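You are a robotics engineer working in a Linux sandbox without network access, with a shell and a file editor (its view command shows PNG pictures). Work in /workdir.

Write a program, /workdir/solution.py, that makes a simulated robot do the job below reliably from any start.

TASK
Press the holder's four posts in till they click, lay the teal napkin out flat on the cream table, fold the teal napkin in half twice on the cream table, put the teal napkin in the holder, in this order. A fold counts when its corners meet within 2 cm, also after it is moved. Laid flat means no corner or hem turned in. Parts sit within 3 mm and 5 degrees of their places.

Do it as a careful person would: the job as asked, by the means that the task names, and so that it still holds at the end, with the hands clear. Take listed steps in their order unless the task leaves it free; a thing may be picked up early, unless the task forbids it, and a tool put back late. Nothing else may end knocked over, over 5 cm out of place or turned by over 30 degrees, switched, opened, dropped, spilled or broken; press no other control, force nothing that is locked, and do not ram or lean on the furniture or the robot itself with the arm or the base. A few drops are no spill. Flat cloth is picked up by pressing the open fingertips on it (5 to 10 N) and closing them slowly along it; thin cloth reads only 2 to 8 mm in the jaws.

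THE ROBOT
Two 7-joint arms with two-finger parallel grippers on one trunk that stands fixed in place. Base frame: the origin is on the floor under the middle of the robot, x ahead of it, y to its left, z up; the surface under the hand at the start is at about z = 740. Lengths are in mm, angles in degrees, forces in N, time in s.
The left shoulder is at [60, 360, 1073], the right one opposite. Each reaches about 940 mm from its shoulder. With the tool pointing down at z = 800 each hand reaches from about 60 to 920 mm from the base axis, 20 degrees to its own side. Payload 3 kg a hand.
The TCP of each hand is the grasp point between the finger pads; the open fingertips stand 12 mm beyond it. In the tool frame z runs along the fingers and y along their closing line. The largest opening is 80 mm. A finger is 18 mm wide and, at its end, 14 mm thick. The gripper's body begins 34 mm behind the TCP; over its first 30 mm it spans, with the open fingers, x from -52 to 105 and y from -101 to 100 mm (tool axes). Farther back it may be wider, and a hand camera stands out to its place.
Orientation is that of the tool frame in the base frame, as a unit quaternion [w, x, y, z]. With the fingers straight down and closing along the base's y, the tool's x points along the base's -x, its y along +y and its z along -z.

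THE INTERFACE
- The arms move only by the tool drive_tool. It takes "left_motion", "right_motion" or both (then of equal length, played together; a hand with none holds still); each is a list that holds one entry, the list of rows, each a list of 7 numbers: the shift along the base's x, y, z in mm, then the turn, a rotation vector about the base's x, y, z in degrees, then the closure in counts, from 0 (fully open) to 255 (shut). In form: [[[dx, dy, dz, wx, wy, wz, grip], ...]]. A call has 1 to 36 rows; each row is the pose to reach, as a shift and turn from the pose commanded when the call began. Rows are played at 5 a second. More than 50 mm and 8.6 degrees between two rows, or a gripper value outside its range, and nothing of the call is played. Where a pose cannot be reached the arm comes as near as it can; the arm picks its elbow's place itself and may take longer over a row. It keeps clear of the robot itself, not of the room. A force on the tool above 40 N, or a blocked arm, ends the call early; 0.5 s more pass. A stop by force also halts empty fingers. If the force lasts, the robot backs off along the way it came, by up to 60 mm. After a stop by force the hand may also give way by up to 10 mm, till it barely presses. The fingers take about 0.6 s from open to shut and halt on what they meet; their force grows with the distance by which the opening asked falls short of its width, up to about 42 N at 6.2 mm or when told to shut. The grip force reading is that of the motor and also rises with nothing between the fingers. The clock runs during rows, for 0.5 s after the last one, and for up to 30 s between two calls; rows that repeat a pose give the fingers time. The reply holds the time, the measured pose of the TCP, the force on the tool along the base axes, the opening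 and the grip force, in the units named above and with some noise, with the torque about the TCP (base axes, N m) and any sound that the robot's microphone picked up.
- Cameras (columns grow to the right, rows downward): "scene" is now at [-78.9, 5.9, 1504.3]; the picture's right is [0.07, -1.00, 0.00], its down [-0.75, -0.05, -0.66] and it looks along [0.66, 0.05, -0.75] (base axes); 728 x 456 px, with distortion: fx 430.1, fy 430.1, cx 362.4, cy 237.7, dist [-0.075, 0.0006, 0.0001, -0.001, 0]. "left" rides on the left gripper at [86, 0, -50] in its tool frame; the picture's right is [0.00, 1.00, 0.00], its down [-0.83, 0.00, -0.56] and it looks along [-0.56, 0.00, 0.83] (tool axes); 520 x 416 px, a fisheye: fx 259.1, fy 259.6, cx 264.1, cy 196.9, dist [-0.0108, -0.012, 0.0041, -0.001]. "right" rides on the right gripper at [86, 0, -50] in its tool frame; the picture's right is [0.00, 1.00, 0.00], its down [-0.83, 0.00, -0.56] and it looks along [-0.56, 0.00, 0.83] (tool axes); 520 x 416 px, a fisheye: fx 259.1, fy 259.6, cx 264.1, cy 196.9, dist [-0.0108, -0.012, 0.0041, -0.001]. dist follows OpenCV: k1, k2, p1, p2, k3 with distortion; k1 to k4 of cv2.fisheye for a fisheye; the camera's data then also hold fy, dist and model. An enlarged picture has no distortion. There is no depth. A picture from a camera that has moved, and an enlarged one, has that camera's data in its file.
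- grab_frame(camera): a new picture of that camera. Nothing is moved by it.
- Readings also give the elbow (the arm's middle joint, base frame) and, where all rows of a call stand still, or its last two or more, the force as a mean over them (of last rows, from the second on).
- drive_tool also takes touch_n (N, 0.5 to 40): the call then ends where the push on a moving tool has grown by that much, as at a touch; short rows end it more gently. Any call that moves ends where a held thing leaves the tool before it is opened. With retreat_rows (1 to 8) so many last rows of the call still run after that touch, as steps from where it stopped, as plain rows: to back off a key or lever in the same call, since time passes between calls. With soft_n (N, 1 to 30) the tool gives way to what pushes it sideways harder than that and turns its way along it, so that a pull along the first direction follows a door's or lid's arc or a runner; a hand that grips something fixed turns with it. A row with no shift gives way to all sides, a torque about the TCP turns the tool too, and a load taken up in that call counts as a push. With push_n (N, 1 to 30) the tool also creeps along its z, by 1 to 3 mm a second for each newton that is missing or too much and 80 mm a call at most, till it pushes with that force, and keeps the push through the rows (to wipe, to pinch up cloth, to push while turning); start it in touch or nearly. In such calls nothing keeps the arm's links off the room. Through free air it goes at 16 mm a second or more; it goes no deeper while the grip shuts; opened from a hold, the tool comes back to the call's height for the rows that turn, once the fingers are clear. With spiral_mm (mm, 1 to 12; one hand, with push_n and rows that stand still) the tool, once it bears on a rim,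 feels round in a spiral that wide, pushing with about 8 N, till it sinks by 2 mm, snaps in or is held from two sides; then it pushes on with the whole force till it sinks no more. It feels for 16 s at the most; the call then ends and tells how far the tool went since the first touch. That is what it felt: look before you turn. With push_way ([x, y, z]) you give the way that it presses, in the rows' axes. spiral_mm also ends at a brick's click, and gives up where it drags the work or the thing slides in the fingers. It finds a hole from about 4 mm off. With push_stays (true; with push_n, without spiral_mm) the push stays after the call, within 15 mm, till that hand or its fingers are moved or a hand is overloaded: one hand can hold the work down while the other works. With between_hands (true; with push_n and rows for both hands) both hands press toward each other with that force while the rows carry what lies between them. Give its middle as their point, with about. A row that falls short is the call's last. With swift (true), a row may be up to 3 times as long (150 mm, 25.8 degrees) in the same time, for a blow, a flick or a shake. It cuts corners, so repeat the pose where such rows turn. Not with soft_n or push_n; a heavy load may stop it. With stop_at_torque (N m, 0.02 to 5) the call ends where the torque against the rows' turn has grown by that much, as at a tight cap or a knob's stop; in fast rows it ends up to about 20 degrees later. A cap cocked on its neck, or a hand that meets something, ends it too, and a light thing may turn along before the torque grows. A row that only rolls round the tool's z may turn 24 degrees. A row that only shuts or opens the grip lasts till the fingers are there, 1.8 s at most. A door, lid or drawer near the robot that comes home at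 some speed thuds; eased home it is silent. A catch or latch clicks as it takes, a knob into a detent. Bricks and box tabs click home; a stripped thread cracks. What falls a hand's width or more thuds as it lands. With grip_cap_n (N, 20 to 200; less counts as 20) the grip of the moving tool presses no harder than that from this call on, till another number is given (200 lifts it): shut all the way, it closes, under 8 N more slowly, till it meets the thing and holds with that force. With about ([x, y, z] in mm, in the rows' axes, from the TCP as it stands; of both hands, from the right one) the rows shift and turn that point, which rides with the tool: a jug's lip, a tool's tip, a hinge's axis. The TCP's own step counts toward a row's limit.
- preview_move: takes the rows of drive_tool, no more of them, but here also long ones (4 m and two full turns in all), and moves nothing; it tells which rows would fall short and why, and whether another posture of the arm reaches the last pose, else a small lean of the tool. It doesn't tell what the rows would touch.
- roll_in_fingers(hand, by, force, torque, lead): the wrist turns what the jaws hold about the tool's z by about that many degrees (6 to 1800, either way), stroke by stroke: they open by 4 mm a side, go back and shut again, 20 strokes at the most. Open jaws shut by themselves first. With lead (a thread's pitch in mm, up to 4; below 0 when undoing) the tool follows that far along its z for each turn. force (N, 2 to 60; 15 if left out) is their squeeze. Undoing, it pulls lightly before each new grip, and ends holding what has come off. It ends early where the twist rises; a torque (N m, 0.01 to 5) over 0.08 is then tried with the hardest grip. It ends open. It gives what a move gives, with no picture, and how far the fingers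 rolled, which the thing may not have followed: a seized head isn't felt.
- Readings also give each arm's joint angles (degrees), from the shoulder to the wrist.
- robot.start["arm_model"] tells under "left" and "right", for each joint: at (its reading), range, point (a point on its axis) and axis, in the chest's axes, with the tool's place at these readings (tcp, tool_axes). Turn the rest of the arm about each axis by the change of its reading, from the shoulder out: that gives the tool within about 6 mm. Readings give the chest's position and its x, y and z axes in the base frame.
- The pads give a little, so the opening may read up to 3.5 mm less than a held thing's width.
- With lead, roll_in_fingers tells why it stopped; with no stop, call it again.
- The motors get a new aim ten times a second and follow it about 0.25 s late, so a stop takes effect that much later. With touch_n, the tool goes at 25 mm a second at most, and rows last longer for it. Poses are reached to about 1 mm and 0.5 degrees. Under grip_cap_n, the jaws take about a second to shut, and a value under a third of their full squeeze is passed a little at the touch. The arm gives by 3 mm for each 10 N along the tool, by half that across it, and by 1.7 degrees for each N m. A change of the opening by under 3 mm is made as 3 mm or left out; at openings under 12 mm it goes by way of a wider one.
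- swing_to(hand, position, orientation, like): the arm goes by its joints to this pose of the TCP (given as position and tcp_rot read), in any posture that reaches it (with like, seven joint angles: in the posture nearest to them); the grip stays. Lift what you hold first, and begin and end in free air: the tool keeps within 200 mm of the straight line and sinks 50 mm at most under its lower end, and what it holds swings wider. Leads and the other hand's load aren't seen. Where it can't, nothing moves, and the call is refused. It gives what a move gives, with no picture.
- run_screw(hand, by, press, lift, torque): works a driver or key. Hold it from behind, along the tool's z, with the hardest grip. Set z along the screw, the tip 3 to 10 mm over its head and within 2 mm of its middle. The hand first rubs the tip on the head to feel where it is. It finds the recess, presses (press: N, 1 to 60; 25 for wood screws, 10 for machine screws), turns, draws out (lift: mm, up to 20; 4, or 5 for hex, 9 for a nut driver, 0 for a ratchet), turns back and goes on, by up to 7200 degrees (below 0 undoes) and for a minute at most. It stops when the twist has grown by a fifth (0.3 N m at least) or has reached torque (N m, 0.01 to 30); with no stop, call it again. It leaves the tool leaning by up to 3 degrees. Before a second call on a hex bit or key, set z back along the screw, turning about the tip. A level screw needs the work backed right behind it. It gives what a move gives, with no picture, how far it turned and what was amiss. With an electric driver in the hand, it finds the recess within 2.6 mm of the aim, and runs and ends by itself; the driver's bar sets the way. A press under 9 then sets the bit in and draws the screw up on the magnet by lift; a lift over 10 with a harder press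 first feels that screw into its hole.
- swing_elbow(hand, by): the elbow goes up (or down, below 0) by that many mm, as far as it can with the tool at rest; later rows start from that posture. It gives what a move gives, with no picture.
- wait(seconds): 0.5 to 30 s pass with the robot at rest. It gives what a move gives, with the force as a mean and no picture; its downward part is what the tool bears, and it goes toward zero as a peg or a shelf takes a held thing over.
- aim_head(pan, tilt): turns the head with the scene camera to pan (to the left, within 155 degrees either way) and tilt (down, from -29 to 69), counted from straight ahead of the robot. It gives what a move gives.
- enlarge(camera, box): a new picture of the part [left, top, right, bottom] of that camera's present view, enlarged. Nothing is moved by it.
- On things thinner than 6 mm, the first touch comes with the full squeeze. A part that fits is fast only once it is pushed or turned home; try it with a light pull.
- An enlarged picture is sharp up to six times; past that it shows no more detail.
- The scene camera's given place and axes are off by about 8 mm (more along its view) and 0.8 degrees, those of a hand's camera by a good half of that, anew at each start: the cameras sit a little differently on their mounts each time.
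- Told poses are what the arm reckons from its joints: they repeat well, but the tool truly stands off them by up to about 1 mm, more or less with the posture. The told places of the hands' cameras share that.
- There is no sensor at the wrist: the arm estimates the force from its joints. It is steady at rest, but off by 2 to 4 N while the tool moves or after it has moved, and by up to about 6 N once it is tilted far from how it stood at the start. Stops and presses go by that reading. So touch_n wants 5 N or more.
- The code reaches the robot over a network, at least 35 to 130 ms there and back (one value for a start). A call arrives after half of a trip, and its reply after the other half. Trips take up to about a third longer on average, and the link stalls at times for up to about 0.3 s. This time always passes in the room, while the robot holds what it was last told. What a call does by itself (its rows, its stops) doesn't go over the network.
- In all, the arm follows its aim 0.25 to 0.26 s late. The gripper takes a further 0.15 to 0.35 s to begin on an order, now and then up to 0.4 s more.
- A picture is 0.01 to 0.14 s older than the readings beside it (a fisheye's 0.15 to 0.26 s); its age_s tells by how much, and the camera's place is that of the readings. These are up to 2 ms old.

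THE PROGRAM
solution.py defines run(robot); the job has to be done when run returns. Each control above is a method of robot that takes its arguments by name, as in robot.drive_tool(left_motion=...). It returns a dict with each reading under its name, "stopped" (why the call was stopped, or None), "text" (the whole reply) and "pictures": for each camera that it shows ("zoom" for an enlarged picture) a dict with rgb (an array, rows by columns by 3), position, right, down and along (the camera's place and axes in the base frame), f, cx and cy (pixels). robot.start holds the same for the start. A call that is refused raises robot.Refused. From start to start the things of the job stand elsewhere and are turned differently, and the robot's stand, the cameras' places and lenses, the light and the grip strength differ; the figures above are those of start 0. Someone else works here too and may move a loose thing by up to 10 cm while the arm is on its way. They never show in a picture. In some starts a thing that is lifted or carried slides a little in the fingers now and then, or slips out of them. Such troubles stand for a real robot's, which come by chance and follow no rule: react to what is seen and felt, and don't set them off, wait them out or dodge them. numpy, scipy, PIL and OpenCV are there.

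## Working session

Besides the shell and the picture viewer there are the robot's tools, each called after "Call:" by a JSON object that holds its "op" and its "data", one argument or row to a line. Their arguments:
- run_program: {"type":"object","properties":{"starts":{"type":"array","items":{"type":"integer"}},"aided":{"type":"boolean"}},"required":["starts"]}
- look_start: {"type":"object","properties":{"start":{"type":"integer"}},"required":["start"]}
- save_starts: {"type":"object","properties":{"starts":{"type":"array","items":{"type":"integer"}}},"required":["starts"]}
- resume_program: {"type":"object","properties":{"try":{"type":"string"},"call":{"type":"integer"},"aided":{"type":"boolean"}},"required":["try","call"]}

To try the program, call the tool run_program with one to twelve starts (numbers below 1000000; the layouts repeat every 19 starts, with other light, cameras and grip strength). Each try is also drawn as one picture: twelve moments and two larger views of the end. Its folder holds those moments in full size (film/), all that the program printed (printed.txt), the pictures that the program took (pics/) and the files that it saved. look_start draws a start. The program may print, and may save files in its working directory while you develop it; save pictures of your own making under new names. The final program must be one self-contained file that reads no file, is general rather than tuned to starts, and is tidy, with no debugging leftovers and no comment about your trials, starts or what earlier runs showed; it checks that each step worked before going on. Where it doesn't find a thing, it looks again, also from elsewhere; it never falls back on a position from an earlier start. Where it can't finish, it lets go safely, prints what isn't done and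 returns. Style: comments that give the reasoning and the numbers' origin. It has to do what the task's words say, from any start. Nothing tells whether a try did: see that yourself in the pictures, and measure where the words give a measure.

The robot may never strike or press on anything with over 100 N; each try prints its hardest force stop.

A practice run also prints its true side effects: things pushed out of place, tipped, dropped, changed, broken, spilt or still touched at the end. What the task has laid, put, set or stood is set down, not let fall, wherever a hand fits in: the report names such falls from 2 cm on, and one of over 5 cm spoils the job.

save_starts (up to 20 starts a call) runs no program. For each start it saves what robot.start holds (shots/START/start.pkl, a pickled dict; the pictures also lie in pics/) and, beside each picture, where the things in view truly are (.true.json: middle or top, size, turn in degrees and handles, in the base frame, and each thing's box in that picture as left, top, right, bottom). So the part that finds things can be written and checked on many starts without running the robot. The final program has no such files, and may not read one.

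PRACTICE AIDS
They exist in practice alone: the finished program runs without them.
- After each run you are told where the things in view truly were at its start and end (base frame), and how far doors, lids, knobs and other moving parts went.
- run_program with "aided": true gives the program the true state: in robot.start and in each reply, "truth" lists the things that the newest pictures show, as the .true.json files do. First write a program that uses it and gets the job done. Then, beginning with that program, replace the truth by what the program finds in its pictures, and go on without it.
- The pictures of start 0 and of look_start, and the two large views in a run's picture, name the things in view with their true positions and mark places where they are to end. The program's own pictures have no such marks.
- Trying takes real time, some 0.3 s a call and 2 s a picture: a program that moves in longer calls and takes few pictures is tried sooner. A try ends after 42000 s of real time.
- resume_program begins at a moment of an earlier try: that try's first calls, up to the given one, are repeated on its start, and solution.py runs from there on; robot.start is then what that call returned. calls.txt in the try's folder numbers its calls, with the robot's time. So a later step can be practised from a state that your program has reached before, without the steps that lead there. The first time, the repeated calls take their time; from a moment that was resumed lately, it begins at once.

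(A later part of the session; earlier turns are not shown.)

```bash
cd /workdir; cut -c1-230 runs/139_start60/log.txt; python3 /tmp/v3.py 3 139_start60:fold_second,top_fold_second,fetched,loaded,top_loaded,end
```

```text
SEE strip #0 [651. 121.  31.] 373 184 fill 0.926 cell [0.0, 0.88, 0.95] area 63 C 4 | open 0.51 top 756 hems 369 5 376 4 diag 372 373 z [741 742 741 741] t 648
  shift left [1.5 3. ] 0.94
  shift right [0.  1.5] 0.95
  ends left -6.0 2.5 372 -4.25
  ends right -7.5 3.0 372 -5.25
  middle [[-182, -4], [187, -2], [190, -6], [-186, -4]]
  pinch <[608.  184.3 753.3] yaw -59 lean [ 4.7 -7.7]> <[684.3  57.4 753.3] yaw 121 lean [-4.7  7.7]> off [2. 0. 0.] [ 1.   0.3 -0.1] F [5.7 5.7] w [2.2, 1.9] t 673.3
  @held 149 [2.2, 1.9] [[-150, 25, -26], [169, 18, -26], [171, 15, -28], [-162, 15, -26]]
  left behind 0.0
  @hang 148 [2.2, 1.9] [[-17, 7, -168], [-18, 13, -180], [-16, 5, -190], [-20, -5, -184]]
  @down 149 [2.2, 1.9] [[-151, 28, -21], [-155, 25, -22], [-169, 17, -22], [-172, 8, -17]]
  @after 149 [60.5, 60.8] [[-149, 29, -203], [-153, 26, -204], [-168, 18, -204], [-171, 10, -200]]
SEE fold_second #12 [547. 161.  -4.] 198 177 fill 0.913 cell [0.0, 0.0, 0.82] area 32 C 3 | open 0.26 top 757 hems 5 16 9 28 diag 21 24 z [742 741 741 745] t 703
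  #fold_second max 28 [[4, 3, 1], [0, 0, 0], [-14, -8, 0], [-17, -16, 4]]
 misfit 13
   holder [ 738.  -283.3   -4.7] 0.74 [17 63 67 65]
  slide: holder [ 738.  -283.3   -4.7] goal [ 535. -123.    0.] [([740.0, -284.0, 749.0], 0, 85.0)] t 710.5
   post [ 617.7 -273.6] score [0.66, 0.71]
  grip right <[ 617.7 -273.6  792. ] yaw 6 lean [0. 0.]> w 14.1 t 725.2
    slid <[ 617.4 -273.4  792. ] yaw 6 lean [0. 0.]> <[ 414. -123.  792.] yaw 11 lean [0. 0.]> [0.1 0.  0.2] [0.0, 0.35, -0.2]
   holder [ 533.5 -153.4  -14.3] 0.71 [64 64 65 67]
  slide: holder [ 533.5 -153.4  -14.3] goal [ 535. -123.    0.] [([535.0, -153.0, 749.0], 0, 76.0)] t 738.8
   post [ 652.3 -183.3] score [0.74, 0.75]
  grip right <[ 652.3 -183.3  792. ] yaw 9 lean [0. 0.]> w 13.8 t 753.3
    slid <[ 650.8 -183.3  792. ] yaw 9 lean [0. 0.]> <[ 656. -123.  792.] yaw 24 lean [0. 0.]> [ 1.7  0.  -1. ] [0.35, 0.19, -0.04]
   holder [ 534.5 -118.4   -2.6] 0.7 [64 63 64 67]
  slide: holder [ 534.5 -118.4   -2.6] goal [ 535. -123.    0.] [([536.0, -119.0, 749.0], 0, 87.0)] t 764.1
SEE fetched #14 [547. 161.  -4.] 198 177 fill 0.912 cell [0.0, 0.0, 0.82] area 32 C 3 | open 0.26 top 757 hems 5 16 9 28 diag 21 24 z [742 741 741 745] t 764
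      untwist -8.1 2.4
  shift left [-4.5 -3. ] 0.89
  shift right [-4.5  7.5] 0.92
  ends left -4.0 8.0 198 -0.22125244140625
  ends right -0.5 8.0 198 -0.22125244140625
  middle [[-167, 0], [-171, -3], [-184, -12], [-187, -20]]
  pinch <[635.2 231.3 753.3] yaw -94 lean [-0.6 -9. ]> <[625.2  83.6 753.3] yaw 86 lean [0.6 9. ]> off [ 1.9  0.  -0. ] [ 0.9  0.3 -0.1] F [6.3 4.5] w [4.2, 2.9] t 783.8
  @held 149 [4.2, 2.9] [[-139, 25, -32], [-150, 19, -32], [-163, 10, -32], [-166, 1, -27]]
  left behind 0.0
  @hang 149 [3.8, 2.9] [[-18, 22, -139], [-12, 4, -185], [-13, 6, -185], [-32, -12, -178]]
  @down 148 [3.8, 2.9] [[-138, 28, -24], [-165, 7, -24], [-168, 12, -23], [-172, -7, -18]]
  @after 150 [61.1, 60.8] [[-166, 26, -186], [-193, 3, -186], [-197, 8, -185], [-201, -11, -180]]
SEE loaded #26 [ 545. -118.  -89.] 190 188 fill 0.879 cell [0.0, 0.0, 0.33] area 32 C 2 | open 0.26 top 781 hems 35 6 20 51 diag 35 17 z [759 759 760 765] t 807
  #loaded max 51 [[0, 0, 0], [-28, -21, 0], [-31, -16, 1], [-36, -35, 6]]
   holder [ 534.5 -118.5   -2.6] 0.43 [63 63 65 67]
  slide: holder [ 534.5 -118.5   -2.6] goal [ 535. -399.    0.] [([536.0, -119.0, 749.0], 0, 87.0)] t 812.8
   post [539.7   3.2] score [0.77, 0.79]
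  grip right <[539.7   3.2 792. ] yaw 36 lean [0. 0.]> w 13.8 t 824.1
      stop: stopped in row 21 (right hand): the force on the tool passed its limit at 55 N (the readings are from after th {'right': <[ 534.9 -193.7  793.5] yaw 38 lean [0.1 0.5]>}
    slid <[539.9   2.4 792. ] yaw 36 lean [0. 0.]> <[ 535. -278.  792.] yaw 38 lean [0. 0.]> [-0.9  5.7 -1.1] [-0.37, -0.02, -0.15]
   holder [ 397.5 -314.7    0. ] 0.3 [33  0  5 63]
  slide: holder [ 397.5 -314.7    0. ] goal [ 535. -399.    0.] [([536.0, -315.0, 749.0], 0, 90.0)] t 836.5
   post [ 389.9 -198.2] score [0.26, 0.29]
   holder [ 397.5 -314.8    0.1] 0.3 [33  0  6 63]
  slide: holder [ 397.5 -314.8    0.1] goal [ 535. -399.    0.] [([536.0, -315.0, 749.0], 0, 90.0)] t 843.6
   post [ 390.6 -197.1] score [0.25, 0.3]
   holder [ 397.5 -315.     0.1] 0.3 [33  0  8 63]
  slide: holder [ 397.5 -315.     0.1] goal [ 535. -399.    0.] [([536.0, -315.0, 749.0], 0, 90.0)] t 850.6
   post [ 390.1 -201.2] score [0.27, 0.29]
   holder [ 397.5 -314.8    0.1] 0.3 [33  0  7 63]
  slide: holder [ 397.5 -314.8    0.1] goal [ 535. -399.    0.] [([536.0, -315.0, 749.0], 0, 90.0)] t 857.7
   post [ 390.3 -199.6] score [0.26, 0.28]
   holder [ 397.5 -314.8    0.1] 0.3 [32  0  7 63]
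  slide: holder [ 397.5 -314.8    0.1] goal [ 535. -399.    0.] [([536.0, -315.0, 749.0], 0, 90.0)] t 864.8
   post [ 392.1 -202.8] score [0.27, 0.3]
   holder [ 397.5 -314.7    0. ] 0.3 [33  0  5 63]
SEE fetched #28 [ 563. -322.  -87.] 199 191 fill 0.88 cell [0.0, 0.0, 0.36] area 34 C 2 | open 0.26 top 780 hems 35 6 21 51 diag 35 18 z [759 759 760 765] t 872
  no middle None
  @after 710 [61.1, 32.3] [[50, -593, -491], [22, -614, -491], [19, -609, -490], [15, -629, -485]]
SEE loaded #31 [ 545. -312.  -86.] 194 185 fill 0.88 cell [0.0, 0.0, 0.34] area 32 C 2 | open 0.26 top 780 hems 35 6 21 51 diag 35 18 z [759 759 760 765] t 872
  #loaded max 51 [[0, 0, 0], [-28, -21, 0], [-31, -16, 1], [-35, -36, 6]]
   holder [ 397.5 -314.8    0.1] 0.3 [32  0  6 63]
  slide: holder [ 397.5 -314.8    0.1] goal [ 535. -595.    0.] [([536.0, -315.0, 749.0], 0, 90.0)] t 877.5
   post [ 391.9 -209.8] score [0.24, 0.3]
   holder [ 397.6 -314.8    0.1] 0.3 [33  0  6 63]
  slide: holder [ 397.6 -314.8    0.1] goal [ 535. -595.    0.] [([536.0, -315.0, 749.0], 0, 90.0)] t 884.6
   post [ 391.7 -211. ] score [0.23, 0.3]
   holder [ 397.4 -314.6    0. ] 0.3 [33  0  6 63]
  slide: holder [ 397.4 -314.6    0. ] goal [ 535. -595.    0.] [([536.0, -315.0, 749.0], 0, 90.0)] t 891.9
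   post [ 392.6 -206.6] score [0.23, 0.31]
   holder [ 397.4 -314.6    0. ] 0.3 [34  0  7 63]
  slide: holder [ 397.4 -314.6    0. ] goal [ 535. -595.    0.] [([536.0, -315.0, 749.0], 0, 90.0)] t 899.0
   post [ 392.9 -207.1] score [0.22, 0.29]
   holder [ 397.4 -314.8    0.1] 0.3 [33  0  8 63]
  slide: holder [ 397.4 -314.8    0.1] goal [ 535. -595.    0.] [([536.0, -315.0, 749.0], 0, 90.0)] t 906.1
   post [ 392.5 -210.8] score [0.22, 0.28]
   holder [ 397.6 -314.7    0.1] 0.3 [33  0  9 63]
  slide: holder [ 397.6 -314.7    0.1] goal [ 535. -595.    0.] [([536.0, -315.0, 749.0], 0, 90.0)] t 913.4
   post [ 392.7 -205.7] score [0.22, 0.29]
   holder [ 397.5 -314.9    0.1] 0.3 [33  0 11 63]
SEE fetched #33 [ 563. -322.  -86.] 200 191 fill 0.878 cell [0.0, 0.0, 0.36] area 33 C 2 | open 0.26 top 780 hems 35 6 21 51 diag 35 18 z [759 759 760 765] t 920
  no middle None
  @after 710 [61.1, 32.3] [[50, -593, -491], [22, -614, -491], [19, -609, -490], [15, -629, -485]]
SEE loaded #36 [ 545. -312.  -86.] 194 185 fill 0.879 cell [0.0, 0.0, 0.34] area 32 C 2 | open 0.26 top 780 hems 35 6 21 51 diag 35 18 z [759 759 760 765] t 920
  #loaded max 51 [[0, 0, 0], [-28, -21, 0], [-31, -16, 1], [-35, -36, 6]]
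False
   holder [ 397.5 -314.9    0.1] 0.3 [31  0  7 63]
  slide: holder [ 397.5 -314.9    0.1] goal [ 489.1 -147.5   20. ] [([536.0, -315.0, 749.0], 0, 90.0)] t 926.3
   post [ 537.5 -295.7] score [0.0, 0.0]
   holder [ 397.4 -314.6    0. ] 0.3 [33  0 10 63]
  slide: holder [ 397.4 -314.6    0. ] goal [ 489.1 -147.5   20. ] [([536.0, -315.0, 749.0], 0, 90.0)] t 933.4
   post [ 537.4 -295.5] score [0.0, 0.0]
   holder [ 397.5 -314.8    0.1] 0.3 [33  0  9 63]
  slide: holder [ 397.5 -314.8    0.1] goal [ 489.1 -147.5   20. ] [([536.0, -315.0, 749.0], 0, 90.0)] t 940.4
   post [ 537.5 -295.6] score [0.0, 0.0]
   holder [ 397.5 -314.8    0.1] 0.3 [33  0  9 63]
  slide: holder [ 397.5 -314.8    0.1] goal [ 489.1 -147.5   20. ] [([536.0, -315.0, 749.0], 0, 90.0)] t 947.4
   post [ 537.5 -295.6] score [0.0, 0.0]
   holder [ 397.5 -314.7    0.1] 0.3 [33  0 10 63]
  slide: holder [ 397.5 -314.7    0.1] goal [ 489.1 -147.5   20. ] [([536.0, -315.0, 749.0], 0, 90.0)] t 954.4
   post [ 537.5 -295.6] score [0.0, 0.0]
   holder [ 397.5 -314.7    0.1] 0.3 [33  0  7 63]
  slide: holder [ 397.5 -314.7    0.1] goal [ 489.1 -147.5   20. ] [([536.0, -315.0, 749.0], 0, 90.0)] t 961.5
   post [ 537.5 -295.5] score [0.0, 0.0]
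   holder [ 397.5 -314.7    0.1] 0.3 [33  0  8 63]
TROUBLE it would not slide there
SEE end #38 [ 545. -312.  -86.] 194 185 fill 0.878 cell [0.0, 0.0, 0.34] area 32 C 2 | open 0.26 top 780 hems 35 6 21 51 diag 35 18 z [759 759 760 765] t 968
  #end max 51 [[0, 0, 0], [-28, -21, 0], [-31, -16, 1], [-35, -36, 6]]
 end False [ 397.5 -314.7    0.1] [ 489.1 -147.5   20. ]
```

View /workdir/v/a.png

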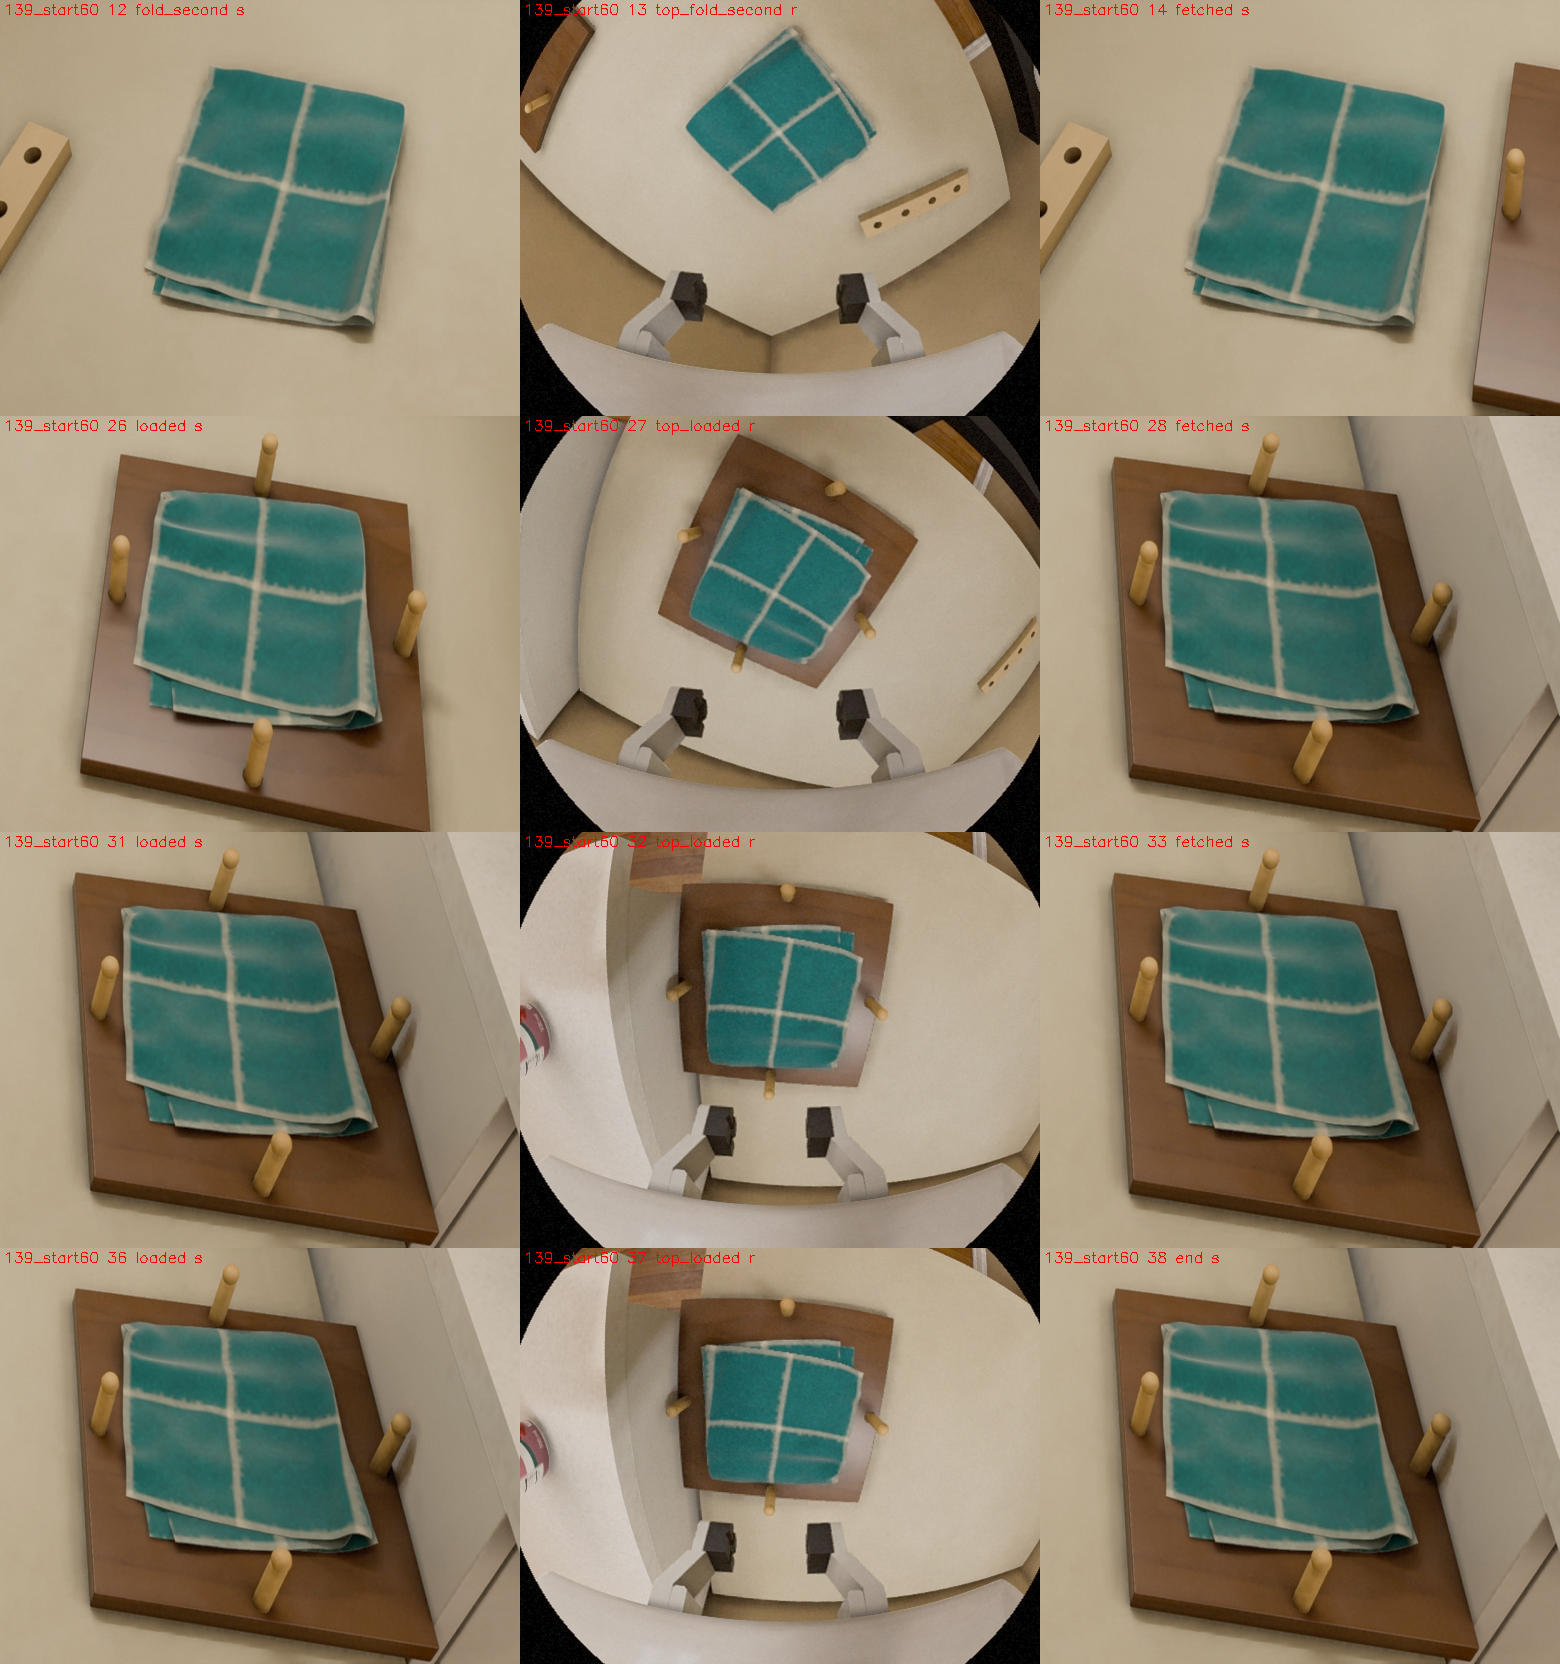

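```bash
cd /workdir && cat /tmp/top.py /tmp/ld.py; grep -h "#fold_first" runs/121_*/log.txt | cut -c1-150
```

```text
# usage: top.py cols px run:tags-or-indices[:tmin] ... : head views rectified
import sys; sys.path.insert(0,'/tmp')
from off import *
from ld import load
import cv2
cols,px=int(sys.argv[1]),int(sys.argv[2]); out=[]
for a in sys.argv[3:]:
  r,idx,*t=a.split(':'); D=load(r); lo,hi=(int(t[0]),int(t[1]) if len(t)>1 else 9999) if t else (0,9999)
  for i in ([int(i) for i in idx.split(',')] if idx[0].isdigit() else [i for i,d in enumerate(D) if d['tag'] in idx.split(',') and lo<=i<=hi]):
    d=D[i]; v=m.View(d['picture'],d['mount']); tr=d['truth']; o=m.Outline(v,d['cream'],d['table'])
    half=max(o.length*0.68,150); ch=m.Chart(o.box[:2],half,2*half/(px-1)); im=v.sample(ch.grid(760 if 'load' in d['tag'] or d['tag']=='end' else 742))[:px,:px,::-1]
    im=np.clip(255*(im/255.)**.7,0,255).astype(np.uint8).copy()
    if tr:
      for k,c in enumerate(tr['own_corners']): p=tuple(int(x) for x in ch.cells(c)); cv2.circle(im,p,2,(0,0,255),-1); cv2.putText(im,str(k),(p[0]+3,p[1]),0,.35,(0,0,255),1)
    cv2.putText(im,f"{r.split('start')[1]} {i} {d['tag']} {tr and tr['lies_open']}",(3,12),0,.42,(0,0,0),1); out.append(im)
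while len(out)%cols: out.append(out[0]*0)
cv2.imwrite('/workdir/v/a.png',np.vstack([np.hstack(out[k:k+cols]) for k in range(0,len(out),cols)]))
import pickle,cv2
def load(r):
    D=pickle.load(open(f'/workdir/runs/{r}/seen.pkl','rb'))
    for d in D:
        if d['picture']['rgb'].ndim<3: d['picture']['rgb']=cv2.imdecode(d['picture']['rgb'],1)
    return D
  #fold_first max 377 [[6, -1, 1], [0, 0, 0], [377, 1, 0], [377, -2, 9]]
  #fold_first max 371 [[0, 0, 0], [14, -2, 0], [329, 2, 0], [371, -7, 0]]
  #fold_first max 376 [[0, 0, 0], [-6, -4, 0], [371, 4, 0], [367, 10, 1]]
  #fold_first max 379 [[376, 17, 1], [0, 0, 0], [7, -4, 1], [378, 14, 1]]
  #fold_first max 376 [[0, 0, 0], [369, 11, 1], [372, 7, 0], [-4, 0, 0]]
  #fold_first max 373 [[0, 0, 0], [373, 13, 0], [371, 11, 1], [3, -7, 1]]
  #fold_first max 378 [[0, 0, 0], [-378, 0, 0], [-370, -9, 1], [-2, -5, 1]]
  #fold_first max 377 [[0, 0, 0], [-377, -18, 0], [-372, -26, 5], [-2, -5, 1]]
  #fold_first max 379 [[-371, -26, 2], [0, 0, 0], [-4, 3, 0], [-379, -22, 4]]
  #fold_first max 377 [[3, 2, 2], [0, 0, 0], [377, 11, 0], [377, 12, 1]]
  #fold_first max 377 [[377, -17, 2], [372, -21, 8], [1, -5, 1], [0, 0, 0]]
  #fold_first max 379 [[-369, -13, 6], [1, 0, 1], [0, 0, 0], [-378, -10, 4]]
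  #fold_first max 378 [[0, 0, 0], [-326, 1, 1], [-329, 6, 0], [49, 26, 0]]
```

```bash
cd /workdir && cat > /tmp/strip.py <<'E'
import sys,glob; sys.path.insert(0,'/tmp')
from off import *
from ld import load
import cv2
out=[]
for r in sorted(glob.glob(f'/workdir/runs/{sys.argv[1]}_*')):
  r=r.split('/')[-1]; D=load(r)
  for i,d in enumerate(D):
    if d['tag']!='fold_first': continue
    v=m.View(d['picture'],d['mount']); o=m.Outline(v,d['cream'],d['table'])
    if o.width>230: continue
    a=o.side(0)[0]; l=m.left_of(a); rim=o.box[:2]+o.width/2*l
    g=m.level_grid(rim,-l,a,(-25,35),(-210,210)); im=v.sample(g)[:,:,::-1]
    im=np.clip(255*(im/255.)**.8,0,255).astype(np.uint8).copy()
    for k,c in enumerate(d['truth']['own_corners']):
      p=(int(2*((np.array(c[:2])-rim)@a+210)),int(2*((np.array(c[:2])-rim)@-l+25))); cv2.circle(im,p,2,(0,0,255),-1); cv2.putText(im,str(k),(p[0]+3,p[1]),0,.35,(0,0,255),1)
    cv2.putText(im,f"{r.split('start')[1]} {i}",(300,12),0,.42,(0,0,0),1); out.append(im)
if len(out)%2: out.append(out[0]*0)
cv2.imwrite('/workdir/v/a.png',np.vstack([np.hstack(out[k:k+2]) for k in range(0,len(out),2)]))
E
python3 /tmp/strip.py 121
```

```text
(no output)
```

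View /workdir/v/a.png

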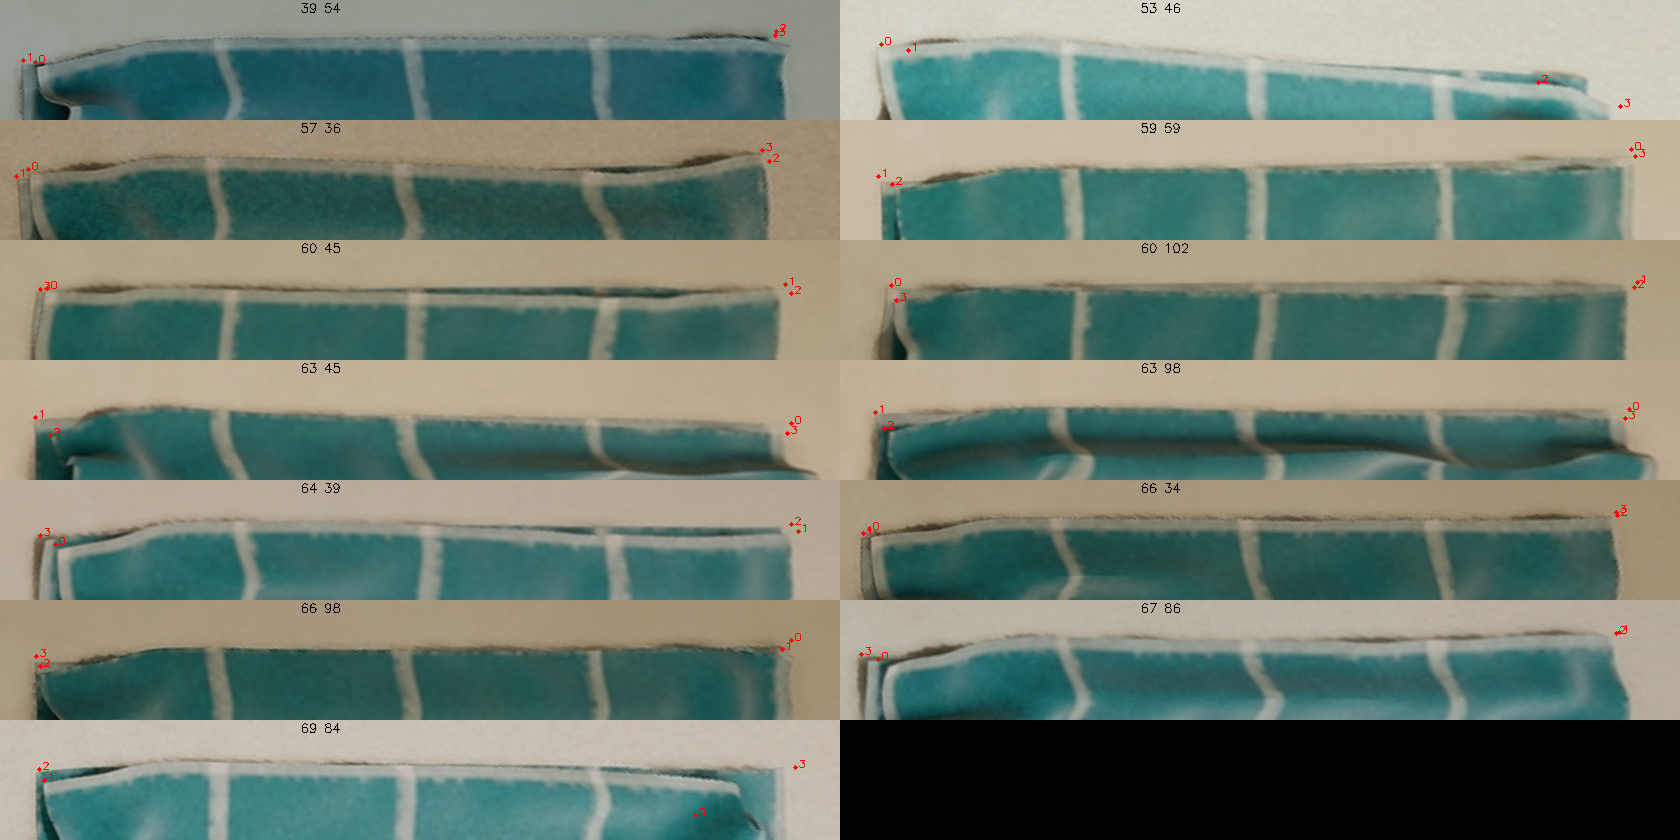

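```bash
cd /workdir && for r in 133 134 135 136 137 138; do echo == $r; grep -h "@\|middle\|##\|pinch" runs/${r}_*/log.txt | sed 's/<.*> off/off/' | cut -c1-150 | head -16; done; sed -n 30,100p src/z48.py
```

```text
== 133
  middle [[-183, -4], [186, -2], [190, -6], [-186, -4]]
  pinch off [ 1.9 -0.1 -0.2] [ 0.8  0.2 -0.2] F [12.3 10.8] w [2.9, 2.6] t 677.4
  @held 148 [2.9, 2.6] [[-158, 17, -28], [166, 20, -27], [169, 17, -28], [-165, 14, -28]]
  @hang 147 [2.6, 2.6] [[-18, 13, -167], [-6, 11, -174], [-5, 14, -185], [-20, 12, -181]]
  @down 148 [2.6, 2.6] [[-167, 13, -25], [-148, 14, -27], [-166, 9, -27], [-170, 11, -27]]
  ##F2 max 22 [[0, 0, 3], [19, 1, 1], [1, -4, 1], [-3, -2, 1]] t 705.8
  middle [[-178, 0], [-160, 1], [-178, -4], [-182, -2]]
  pinch off [ 1.7 -0.2  0.1] [ 0.9  0.3 -0. ] F [4.4 5.5] w [2.6, 3.8] t 774.5
  @held 148 [2.6, 3.8] [[-152, 21, -32], [-140, 21, -34], [-156, 16, -34], [-157, 19, -34]]
  @hang 148 [2.6, 3.8] [[-4, 15, -173], [3, 9, -179], [3, 10, -185], [-1, 8, -183]]
  @down 148 [2.6, 3.8] [[-155, 22, -27], [-139, 22, -28], [-151, 21, -28], [-156, 18, -28]]
  ##L max 17 [[0, 0, 20], [15, 0, 19], [3, 1, 19], [-2, -3, 19]] t 801.3
== 134
  middle [[-182, -4], [187, -2], [190, -6], [-186, -4]]
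  pinch off [ 1.7  0.1 -0.1] [ 1.   0.1 -0.1] F [10.2 12.6] w [1.9, 2.6] t 672.9
  @held 156 [1.9, 2.6] [[-161, 6, -27], [169, 7, -27], [179, 0, -28], [-174, 0, -27]]
  @hang max 207 [1.9, 2.6] [[-22, 3, -172], [-15, -4, -183], [55, -93, -212], [-30, -200, -211]]
  @A 145 110 -32 max 210 [1.9, 2.6] [[-114, 10, -121], [-102, -8, -121], [-43, -82, -121], [-131, -199, -121]]
  @A 90 70 -30 max 215 [1.9, 2.6] [[-143, 11, -81], [-139, -6, -81], [-89, -84, -81], [-186, -200, -78]]
  @A 60 70 -30 max 226 [1.9, 2.6] [[-143, 11, -81], [-148, -5, -81], [-100, -85, -81], [-211, -204, -78]]
  @A 45 42 -30 max 223 [1.9, 2.6] [[-157, 9, -53], [-163, -6, -53], [-114, -85, -53], [-221, -205, -50]]
  @A 38 20 -22 max 223 [1.9, 2.6] [[-163, 8, -31], [-169, -6, -31], [-121, -86, -31], [-225, -206, -28]]
  @A 36 16 0 max 223 [1.9, 2.6] [[-161, 7, -28], [-166, -8, -28], [-120, -87, -28], [-219, -209, -25]]
  @A 10 16 0 max 227 [1.9, 2.6] [[-162, 7, -27], [-168, -8, -27], [-127, -88, -27], [-217, -213, -24]]
  @B 120 150 0 max 231 [1.9, 2.2] [[-52, 8, -160], [-57, -7, -160], [-17, -87, -160], [-109, -216, -157]]
  @B 100 120 0 max 231 [1.9, 2.2] [[-72, 8, -132], [-76, -6, -132], [-37, -87, -132], [-129, -216, -128]]
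  @B 50 70 0 max 230 [1.9, 2.2] [[-120, 8, -81], [-124, -6, -81], [-87, -87, -81], [-179, -214, -78]]
  @B 30 70 0 max 231 [1.9, 2.6] [[-138, 8, -81], [-142, -6, -81], [-107, -88, -81], [-196, -216, -78]]
  @B 15 42 0 max 231 [1.9, 2.6] [[-150, 10, -53], [-154, -4, -53], [-121, -86, -53], [-211, -213, -50]]
== 135
  middle [[-182, -4], [187, -2], [190, -6], [-186, -4]]
  pinch off [1.8 0.  0. ] [0.8 0.4 0. ] F [15.4 14.2] w [1.9, 3.2] t 675.4
  @held 144 [1.9, 3.2] [[-162, 21, -24], [167, 23, -24], [181, 14, -25], [-175, 11, -23]]
  @hang max 146 [1.9, 3.2] [[-13, 19, -171], [-14, 13, -182], [42, -110, -212], [-3, -96, -212]]
  @A 145 110 -32 max 145 [1.9, 3.2] [[-114, 27, -121], [-91, 19, -121], [-48, -103, -121], [-100, -96, -121]]
  @A 90 70 -30 max 131 [1.9, 3.2] [[-150, 24, -81], [-137, 19, -81], [-95, -95, -81], [-146, -98, -81]]
  @A 60 70 -30 max 126 [1.9, 3.2] [[-149, 26, -81], [-138, 21, -81], [-101, -91, -81], [-161, -90, -81]]
  @A 45 42 -30 max 123 [1.9, 3.2] [[-162, 23, -53], [-151, 21, -53], [-115, -91, -53], [-172, -88, -53]]
  @A 38 20 -22 max 121 [1.9, 3.2] [[-169, 21, -30], [-158, 21, -30], [-122, -91, -30], [-178, -88, -30]]
  @A 36 16 0 max 119 [1.9, 3.2] [[-166, 15, -28], [-157, 17, -28], [-120, -95, -28], [-180, -92, -27]]
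  @A 10 16 0 max 125 [1.9, 3.2] [[-168, 15, -26], [-161, 16, -26], [-126, -96, -26], [-206, -101, -16]]
  @B 120 150 0 max 126 [1.9, 3.2] [[-61, 19, -161], [-45, 14, -161], [-15, -98, -161], [-101, -91, -152]]
  @B 100 120 0 max 126 [1.9, 3.2] [[-83, 20, -131], [-61, 15, -131], [-37, -97, -131], [-122, -89, -123]]
  @B 50 70 0 max 128 [1.9, 3.2] [[-134, 18, -81], [-110, 15, -81], [-86, -98, -81], [-173, -95, -71]]
  @B 30 70 0 max 129 [1.9, 3.2] [[-146, 19, -81], [-128, 16, -81], [-106, -96, -81], [-191, -96, -70]]
  @B 15 42 0 max 129 [1.9, 3.2] [[-159, 18, -54], [-142, 15, -54], [-121, -97, -54], [-203, -98, -43]]
== 136
== 137
== 138
  middle [[-182, -4], [187, -2], [190, -6], [-186, -4]]
  pinch off [2.  0.2 0. ] [ 0.8  0.3 -0. ] F [7.6 6.8] w [2.2, 1.9] t 674.0
  @held 148 [2.2, 1.9] [[-157, 19, -27], [167, 20, -27], [170, 16, -28], [-164, 15, -28]]
  @hang max 25 [2.2, 1.9] [[-20, 19, -167], [-14, 12, -180], [-12, 10, -189], [-23, 9, -183]]
  @C 145 110 -40 max 18 [2.2, 1.9] [[-116, 18, -120], [-100, 13, -121], [-113, 9, -121], [-118, 9, -121]]
  @C 75 48 -40 max 17 [2.2, 1.9] [[-161, 18, -56], [-152, 15, -58], [-164, 11, -58], [-168, 10, -57]]
  @C 50 26 -29 max 17 [2.2, 1.9] [[-167, 17, -34], [-160, 14, -38], [-172, 9, -38], [-176, 8, -36]]
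  @C 30 12 -19 max 14 [2.2, 1.9] [[-168, 17, -22], [-165, 14, -24], [-176, 9, -24], [-178, 8, -22]]
  @C 0 4 -10 max 13 [3.2, 1.9] [[-169, 17, -16], [-168, 16, -19], [-179, 12, -18], [-179, 9, -17]]
  @C -25 4 -10 max 21 [1.9, 1.9] [[-168, 14, -13], [-173, 8, -15], [-184, 3, -14], [-184, 1, -11]]
  @B 60 120 0 max 21 [1.9, 1.9] [[-80, 15, -128], [-85, 10, -130], [-96, 4, -129], [-96, 2, -127]]
  @B -10 60 0 max 21 [1.9, 1.9] [[-140, 13, -69], [-145, 7, -71], [-156, 0, -70], [-156, -2, -67]]
  @B -25 16 0 max 21 [1.9, 1.9] [[-155, 14, -25], [-160, 8, -27], [-171, 2, -26], [-171, 0, -24]]
  @B -40 16 0 max 21 [1.9, 1.9] [[-164, 7, -25], [-169, 1, -27], [-180, -5, -26], [-179, -7, -24]]
    H.carry([up,W[0]],150,rest=6); rel(n,'   hang',pic); H.carry(W[1:],speed,rest=3); rel(n,tag,pic)
def lay_swift(n,tag,marks,k,origin,angle,pic=False):
    H=n.hands; hold=Hold(H.poses()); a=heading(angle); W=[hold.poses(origin+s*a+v*left_of(a),TOUCH_Z+z,angle) for s,v,z,_ in marks]
    H.carry([hold.poses(hold.middle,TOUCH_Z+205,hold.angle),W[0]],150,rest=8); rel(n,'   hang',pic)
    n.rig.play({h:[(w[h],0.0) for w in W[1:k+1]] for h in HANDS},swift=True); H.carry(W[k+1:],90,rest=3); rel(n,tag,pic)
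def marks_way(n,marks,origin,angle):
    hold=Hold(n.hands.poses()); a=heading(angle)
    return [hold.poses(origin-b*a,TOUCH_Z+z,angle,l) for b,z,l in marks]
def open_front(H,ahead,jaws):
    H.work_jaws(jaws,{h:jaws/2*ahead for h in HANDS})
def close_front(H,ahead,jaws,push):
    H.work_jaws(0.0,{h:-jaws/2*ahead for h in HANDS},push)
def ptrial(n,k,push,jaws,rows=10,off=0.0,insets=(20,168),tilt=9,first=False,stages=None,ease=False):
    """k: node line from the rear end"""
    H=n.hands; rig=n.rig; rig.look('scene'); C=corners(rig)[:,:2]
    a=heading(30); s=C@a; rear,front=C[s<s.mean()].mean(0),C[s>s.mean()].mean(0); a=unit(front-rear); line=left_of(a); ang=angle_of(a)
    rim=(rear+front)/2 if k==8 else rear+(23.4*k-1.5)*a if k<8 else front-(23.4*(16-k)-1.5)*a
    rim=rim+off*a+3*line
    pin={h:Pinch(rim-d*line,ang+90,jaws,push=push) for h,d in zip(HANDS,insets)}
    P={h:tilted(at(pin[h].place,TABLE_Z+dip(tilt)),ang-90*SIDE[h],tilt) for h in HANDS}
    if first: H.hover(pin,P)
    H.pinches=pin; H.raked={h:0 for h in HANDS}
    rig.go({h:p.moved(40*UP) for h,p in P.items()},opening=jaws,speed=150); rig.go({h:p.moved(8*UP) for h,p in P.items()},speed=60)
    H.press(7.0,HANDS)
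    if push>7: H.press(push,HANDS)
    def d(tag,pic=False):
        v=rig.look('left')
        if pic: keep(n.room,'p',v,'left')
        D=corners(rig)
        if D is None: rig.look('scene'); D=corners(rig)
        return f"{tag} {((D[:,:2]-C)@np.array([a,line]).T).round().astype(int).tolist()}"
    out=[]
    if stages: stages(H,rig,jaws,push)
    else: rig.play({h:[(rig.pose(h),w) for w in [*np.linspace(jaws,0,rows+1)[1:],0,0]] for h in HANDS},push_n=push,push_way=STRAIGHT_DOWN)
    out.append(d('shut',True)); pass
    if ease: H.shift(6*UP,speed=4); out.append(d('eased'))
    rig.go({h:Pose(rig.pose(h).p+20*UP,p.yaw,p.lean) for h,p in P.items()},speed=60); out.append(d('up',True))
    log(f'T k{k} push {push} jaws {jaws} rows {rows} off {off}',[rig.width(h) for h in HANDS],[rig.now[h+'_grasp_force'] for h in HANDS],*out)
    H.shift(-17*UP,speed=60); H.work_jaws(jaws+6,{h:np.zeros(2) for h in HANDS},7.0); H.shift(40*UP,speed=100)
def to_first_carry(n,f,o,go=True):
    class Stop(Exception): pass
    H=n.hands; carry=H.carry
    def c(way,speed,rest=1):
        raise Stop
    H.carry=c
    try: f(o)
    except Stop: return True
    finally: H.carry=carry
def land(n,tag,marks,k,origin,speed=70,hang=False):
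    """marks (s,z,lean); first k after the start are swift"""
    H=n.hands; hold=Hold(H.poses()); ang=30; a=heading(ang); W=[hold.poses(origin+s*a,TOUCH_Z+z,ang,l) for s,z,l in marks]
    H.carry([hold.poses(origin+(marks[0][0]+10)*a,TOUCH_Z+200,ang,marks[0][2]),W[0]],150,rest=5)
    if hang: rel(n,'   hang',True)
    if k: n.rig.play({h:[(w[h],0.0) for w in W[1:k+1]] for h in HANDS},swift=True)
    H.carry(W[k+1:],speed,rest=1); rel(n,tag); keep(n.room,'q',n.rig.look('left'),'left')
def squeeze(end,cap=None,rows=6):
    def f(H,rig,jaws,push):
        rig.set_jaws(HANDS,end,rows=rows,rest=1,**(dict(grip_cap_n=cap) if cap else {})); log('   end',end,'cap',cap,[rig.width(h) for h in HANDS],[rig.now[h+'_grasp_force'] for h in HANDS],rig.now['time_s'])
    return f
def steps(n,tag,marks,end,first=0):
    H=n.hands; hold=Hold(H.poses())
    for i,(b,z,l) in enumerate(marks):
        H.carry([hold.poses(end-[b,0],TOUCH_Z+z,0,l)],90)
        if i>=first: rel(n,f'{tag} {b} {z} {l}')
    keep(n.room,'q',n.rig.look('left'),'left')
def two(mid,lift=1.5):
    def f(H,rig,jaws,push):
        rig.set_jaws(HANDS,mid,rows=5,rest=1); z=[rig.pose(h).p[2] for h in HANDS]; F=[rig.force(h)[2] for h in HANDS]
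        H.shift((0.45*push+lift)*UP,speed=15); log('   mid',[rig.width(h) for h in HANDS],F,[round(rig.pose(h).p[2]-a,1) for h,a in zip(HANDS,z)],[rig.force(h)[2] for h in HANDS])
        rig.set_jaws(HANDS,0.0,rows=5,rest=3)
    return f
```

```bash
cd /workdir && cat > /tmp/jaw.py <<'E'
import sys; sys.path.insert(0,'/tmp')
from ld import load
import cv2,numpy as np
cols=int(sys.argv[1]); out=[]
for a in sys.argv[2:]:
  r,idx,*t=a.split(':'); D=load(r); lo,hi=(int(t[0]),int(t[1])) if t else (0,9999)
  for i in ([int(i) for i in idx.split(',')] if idx[0].isdigit() else [i for i,d in enumerate(D) if d['tag'] in idx.split(',') and lo<=i<=hi]):
    d=D[i]; p=d['picture']; cx,cy=int(p['cx']),int(p['cy'])+100
    im=p['rgb'][cy-75:cy+55,cx-65:cx+65,::-1]; im=cv2.resize(np.clip(255*(im/255.)**.6,0,255).astype(np.uint8),(300,300),interpolation=cv2.INTER_CUBIC)
    cv2.putText(im,f"{r.split('_')[0]}/{r.split('start')[1]} {i} {d['tag']} {d['camera']}",(3,12),0,.42,(0,0,255),1); out.append(im)
while len(out)%cols: out.append(out[0]*0)
cv2.imwrite('/workdir/v/a.png',np.vstack([np.hstack(out[k:k+cols]) for k in range(0,len(out),cols)]))
E
python3 /tmp/jaw.py 6 139_start60:held,hang,down:0:25 133_start60:held,hang,down
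```

```text
(no output)
```

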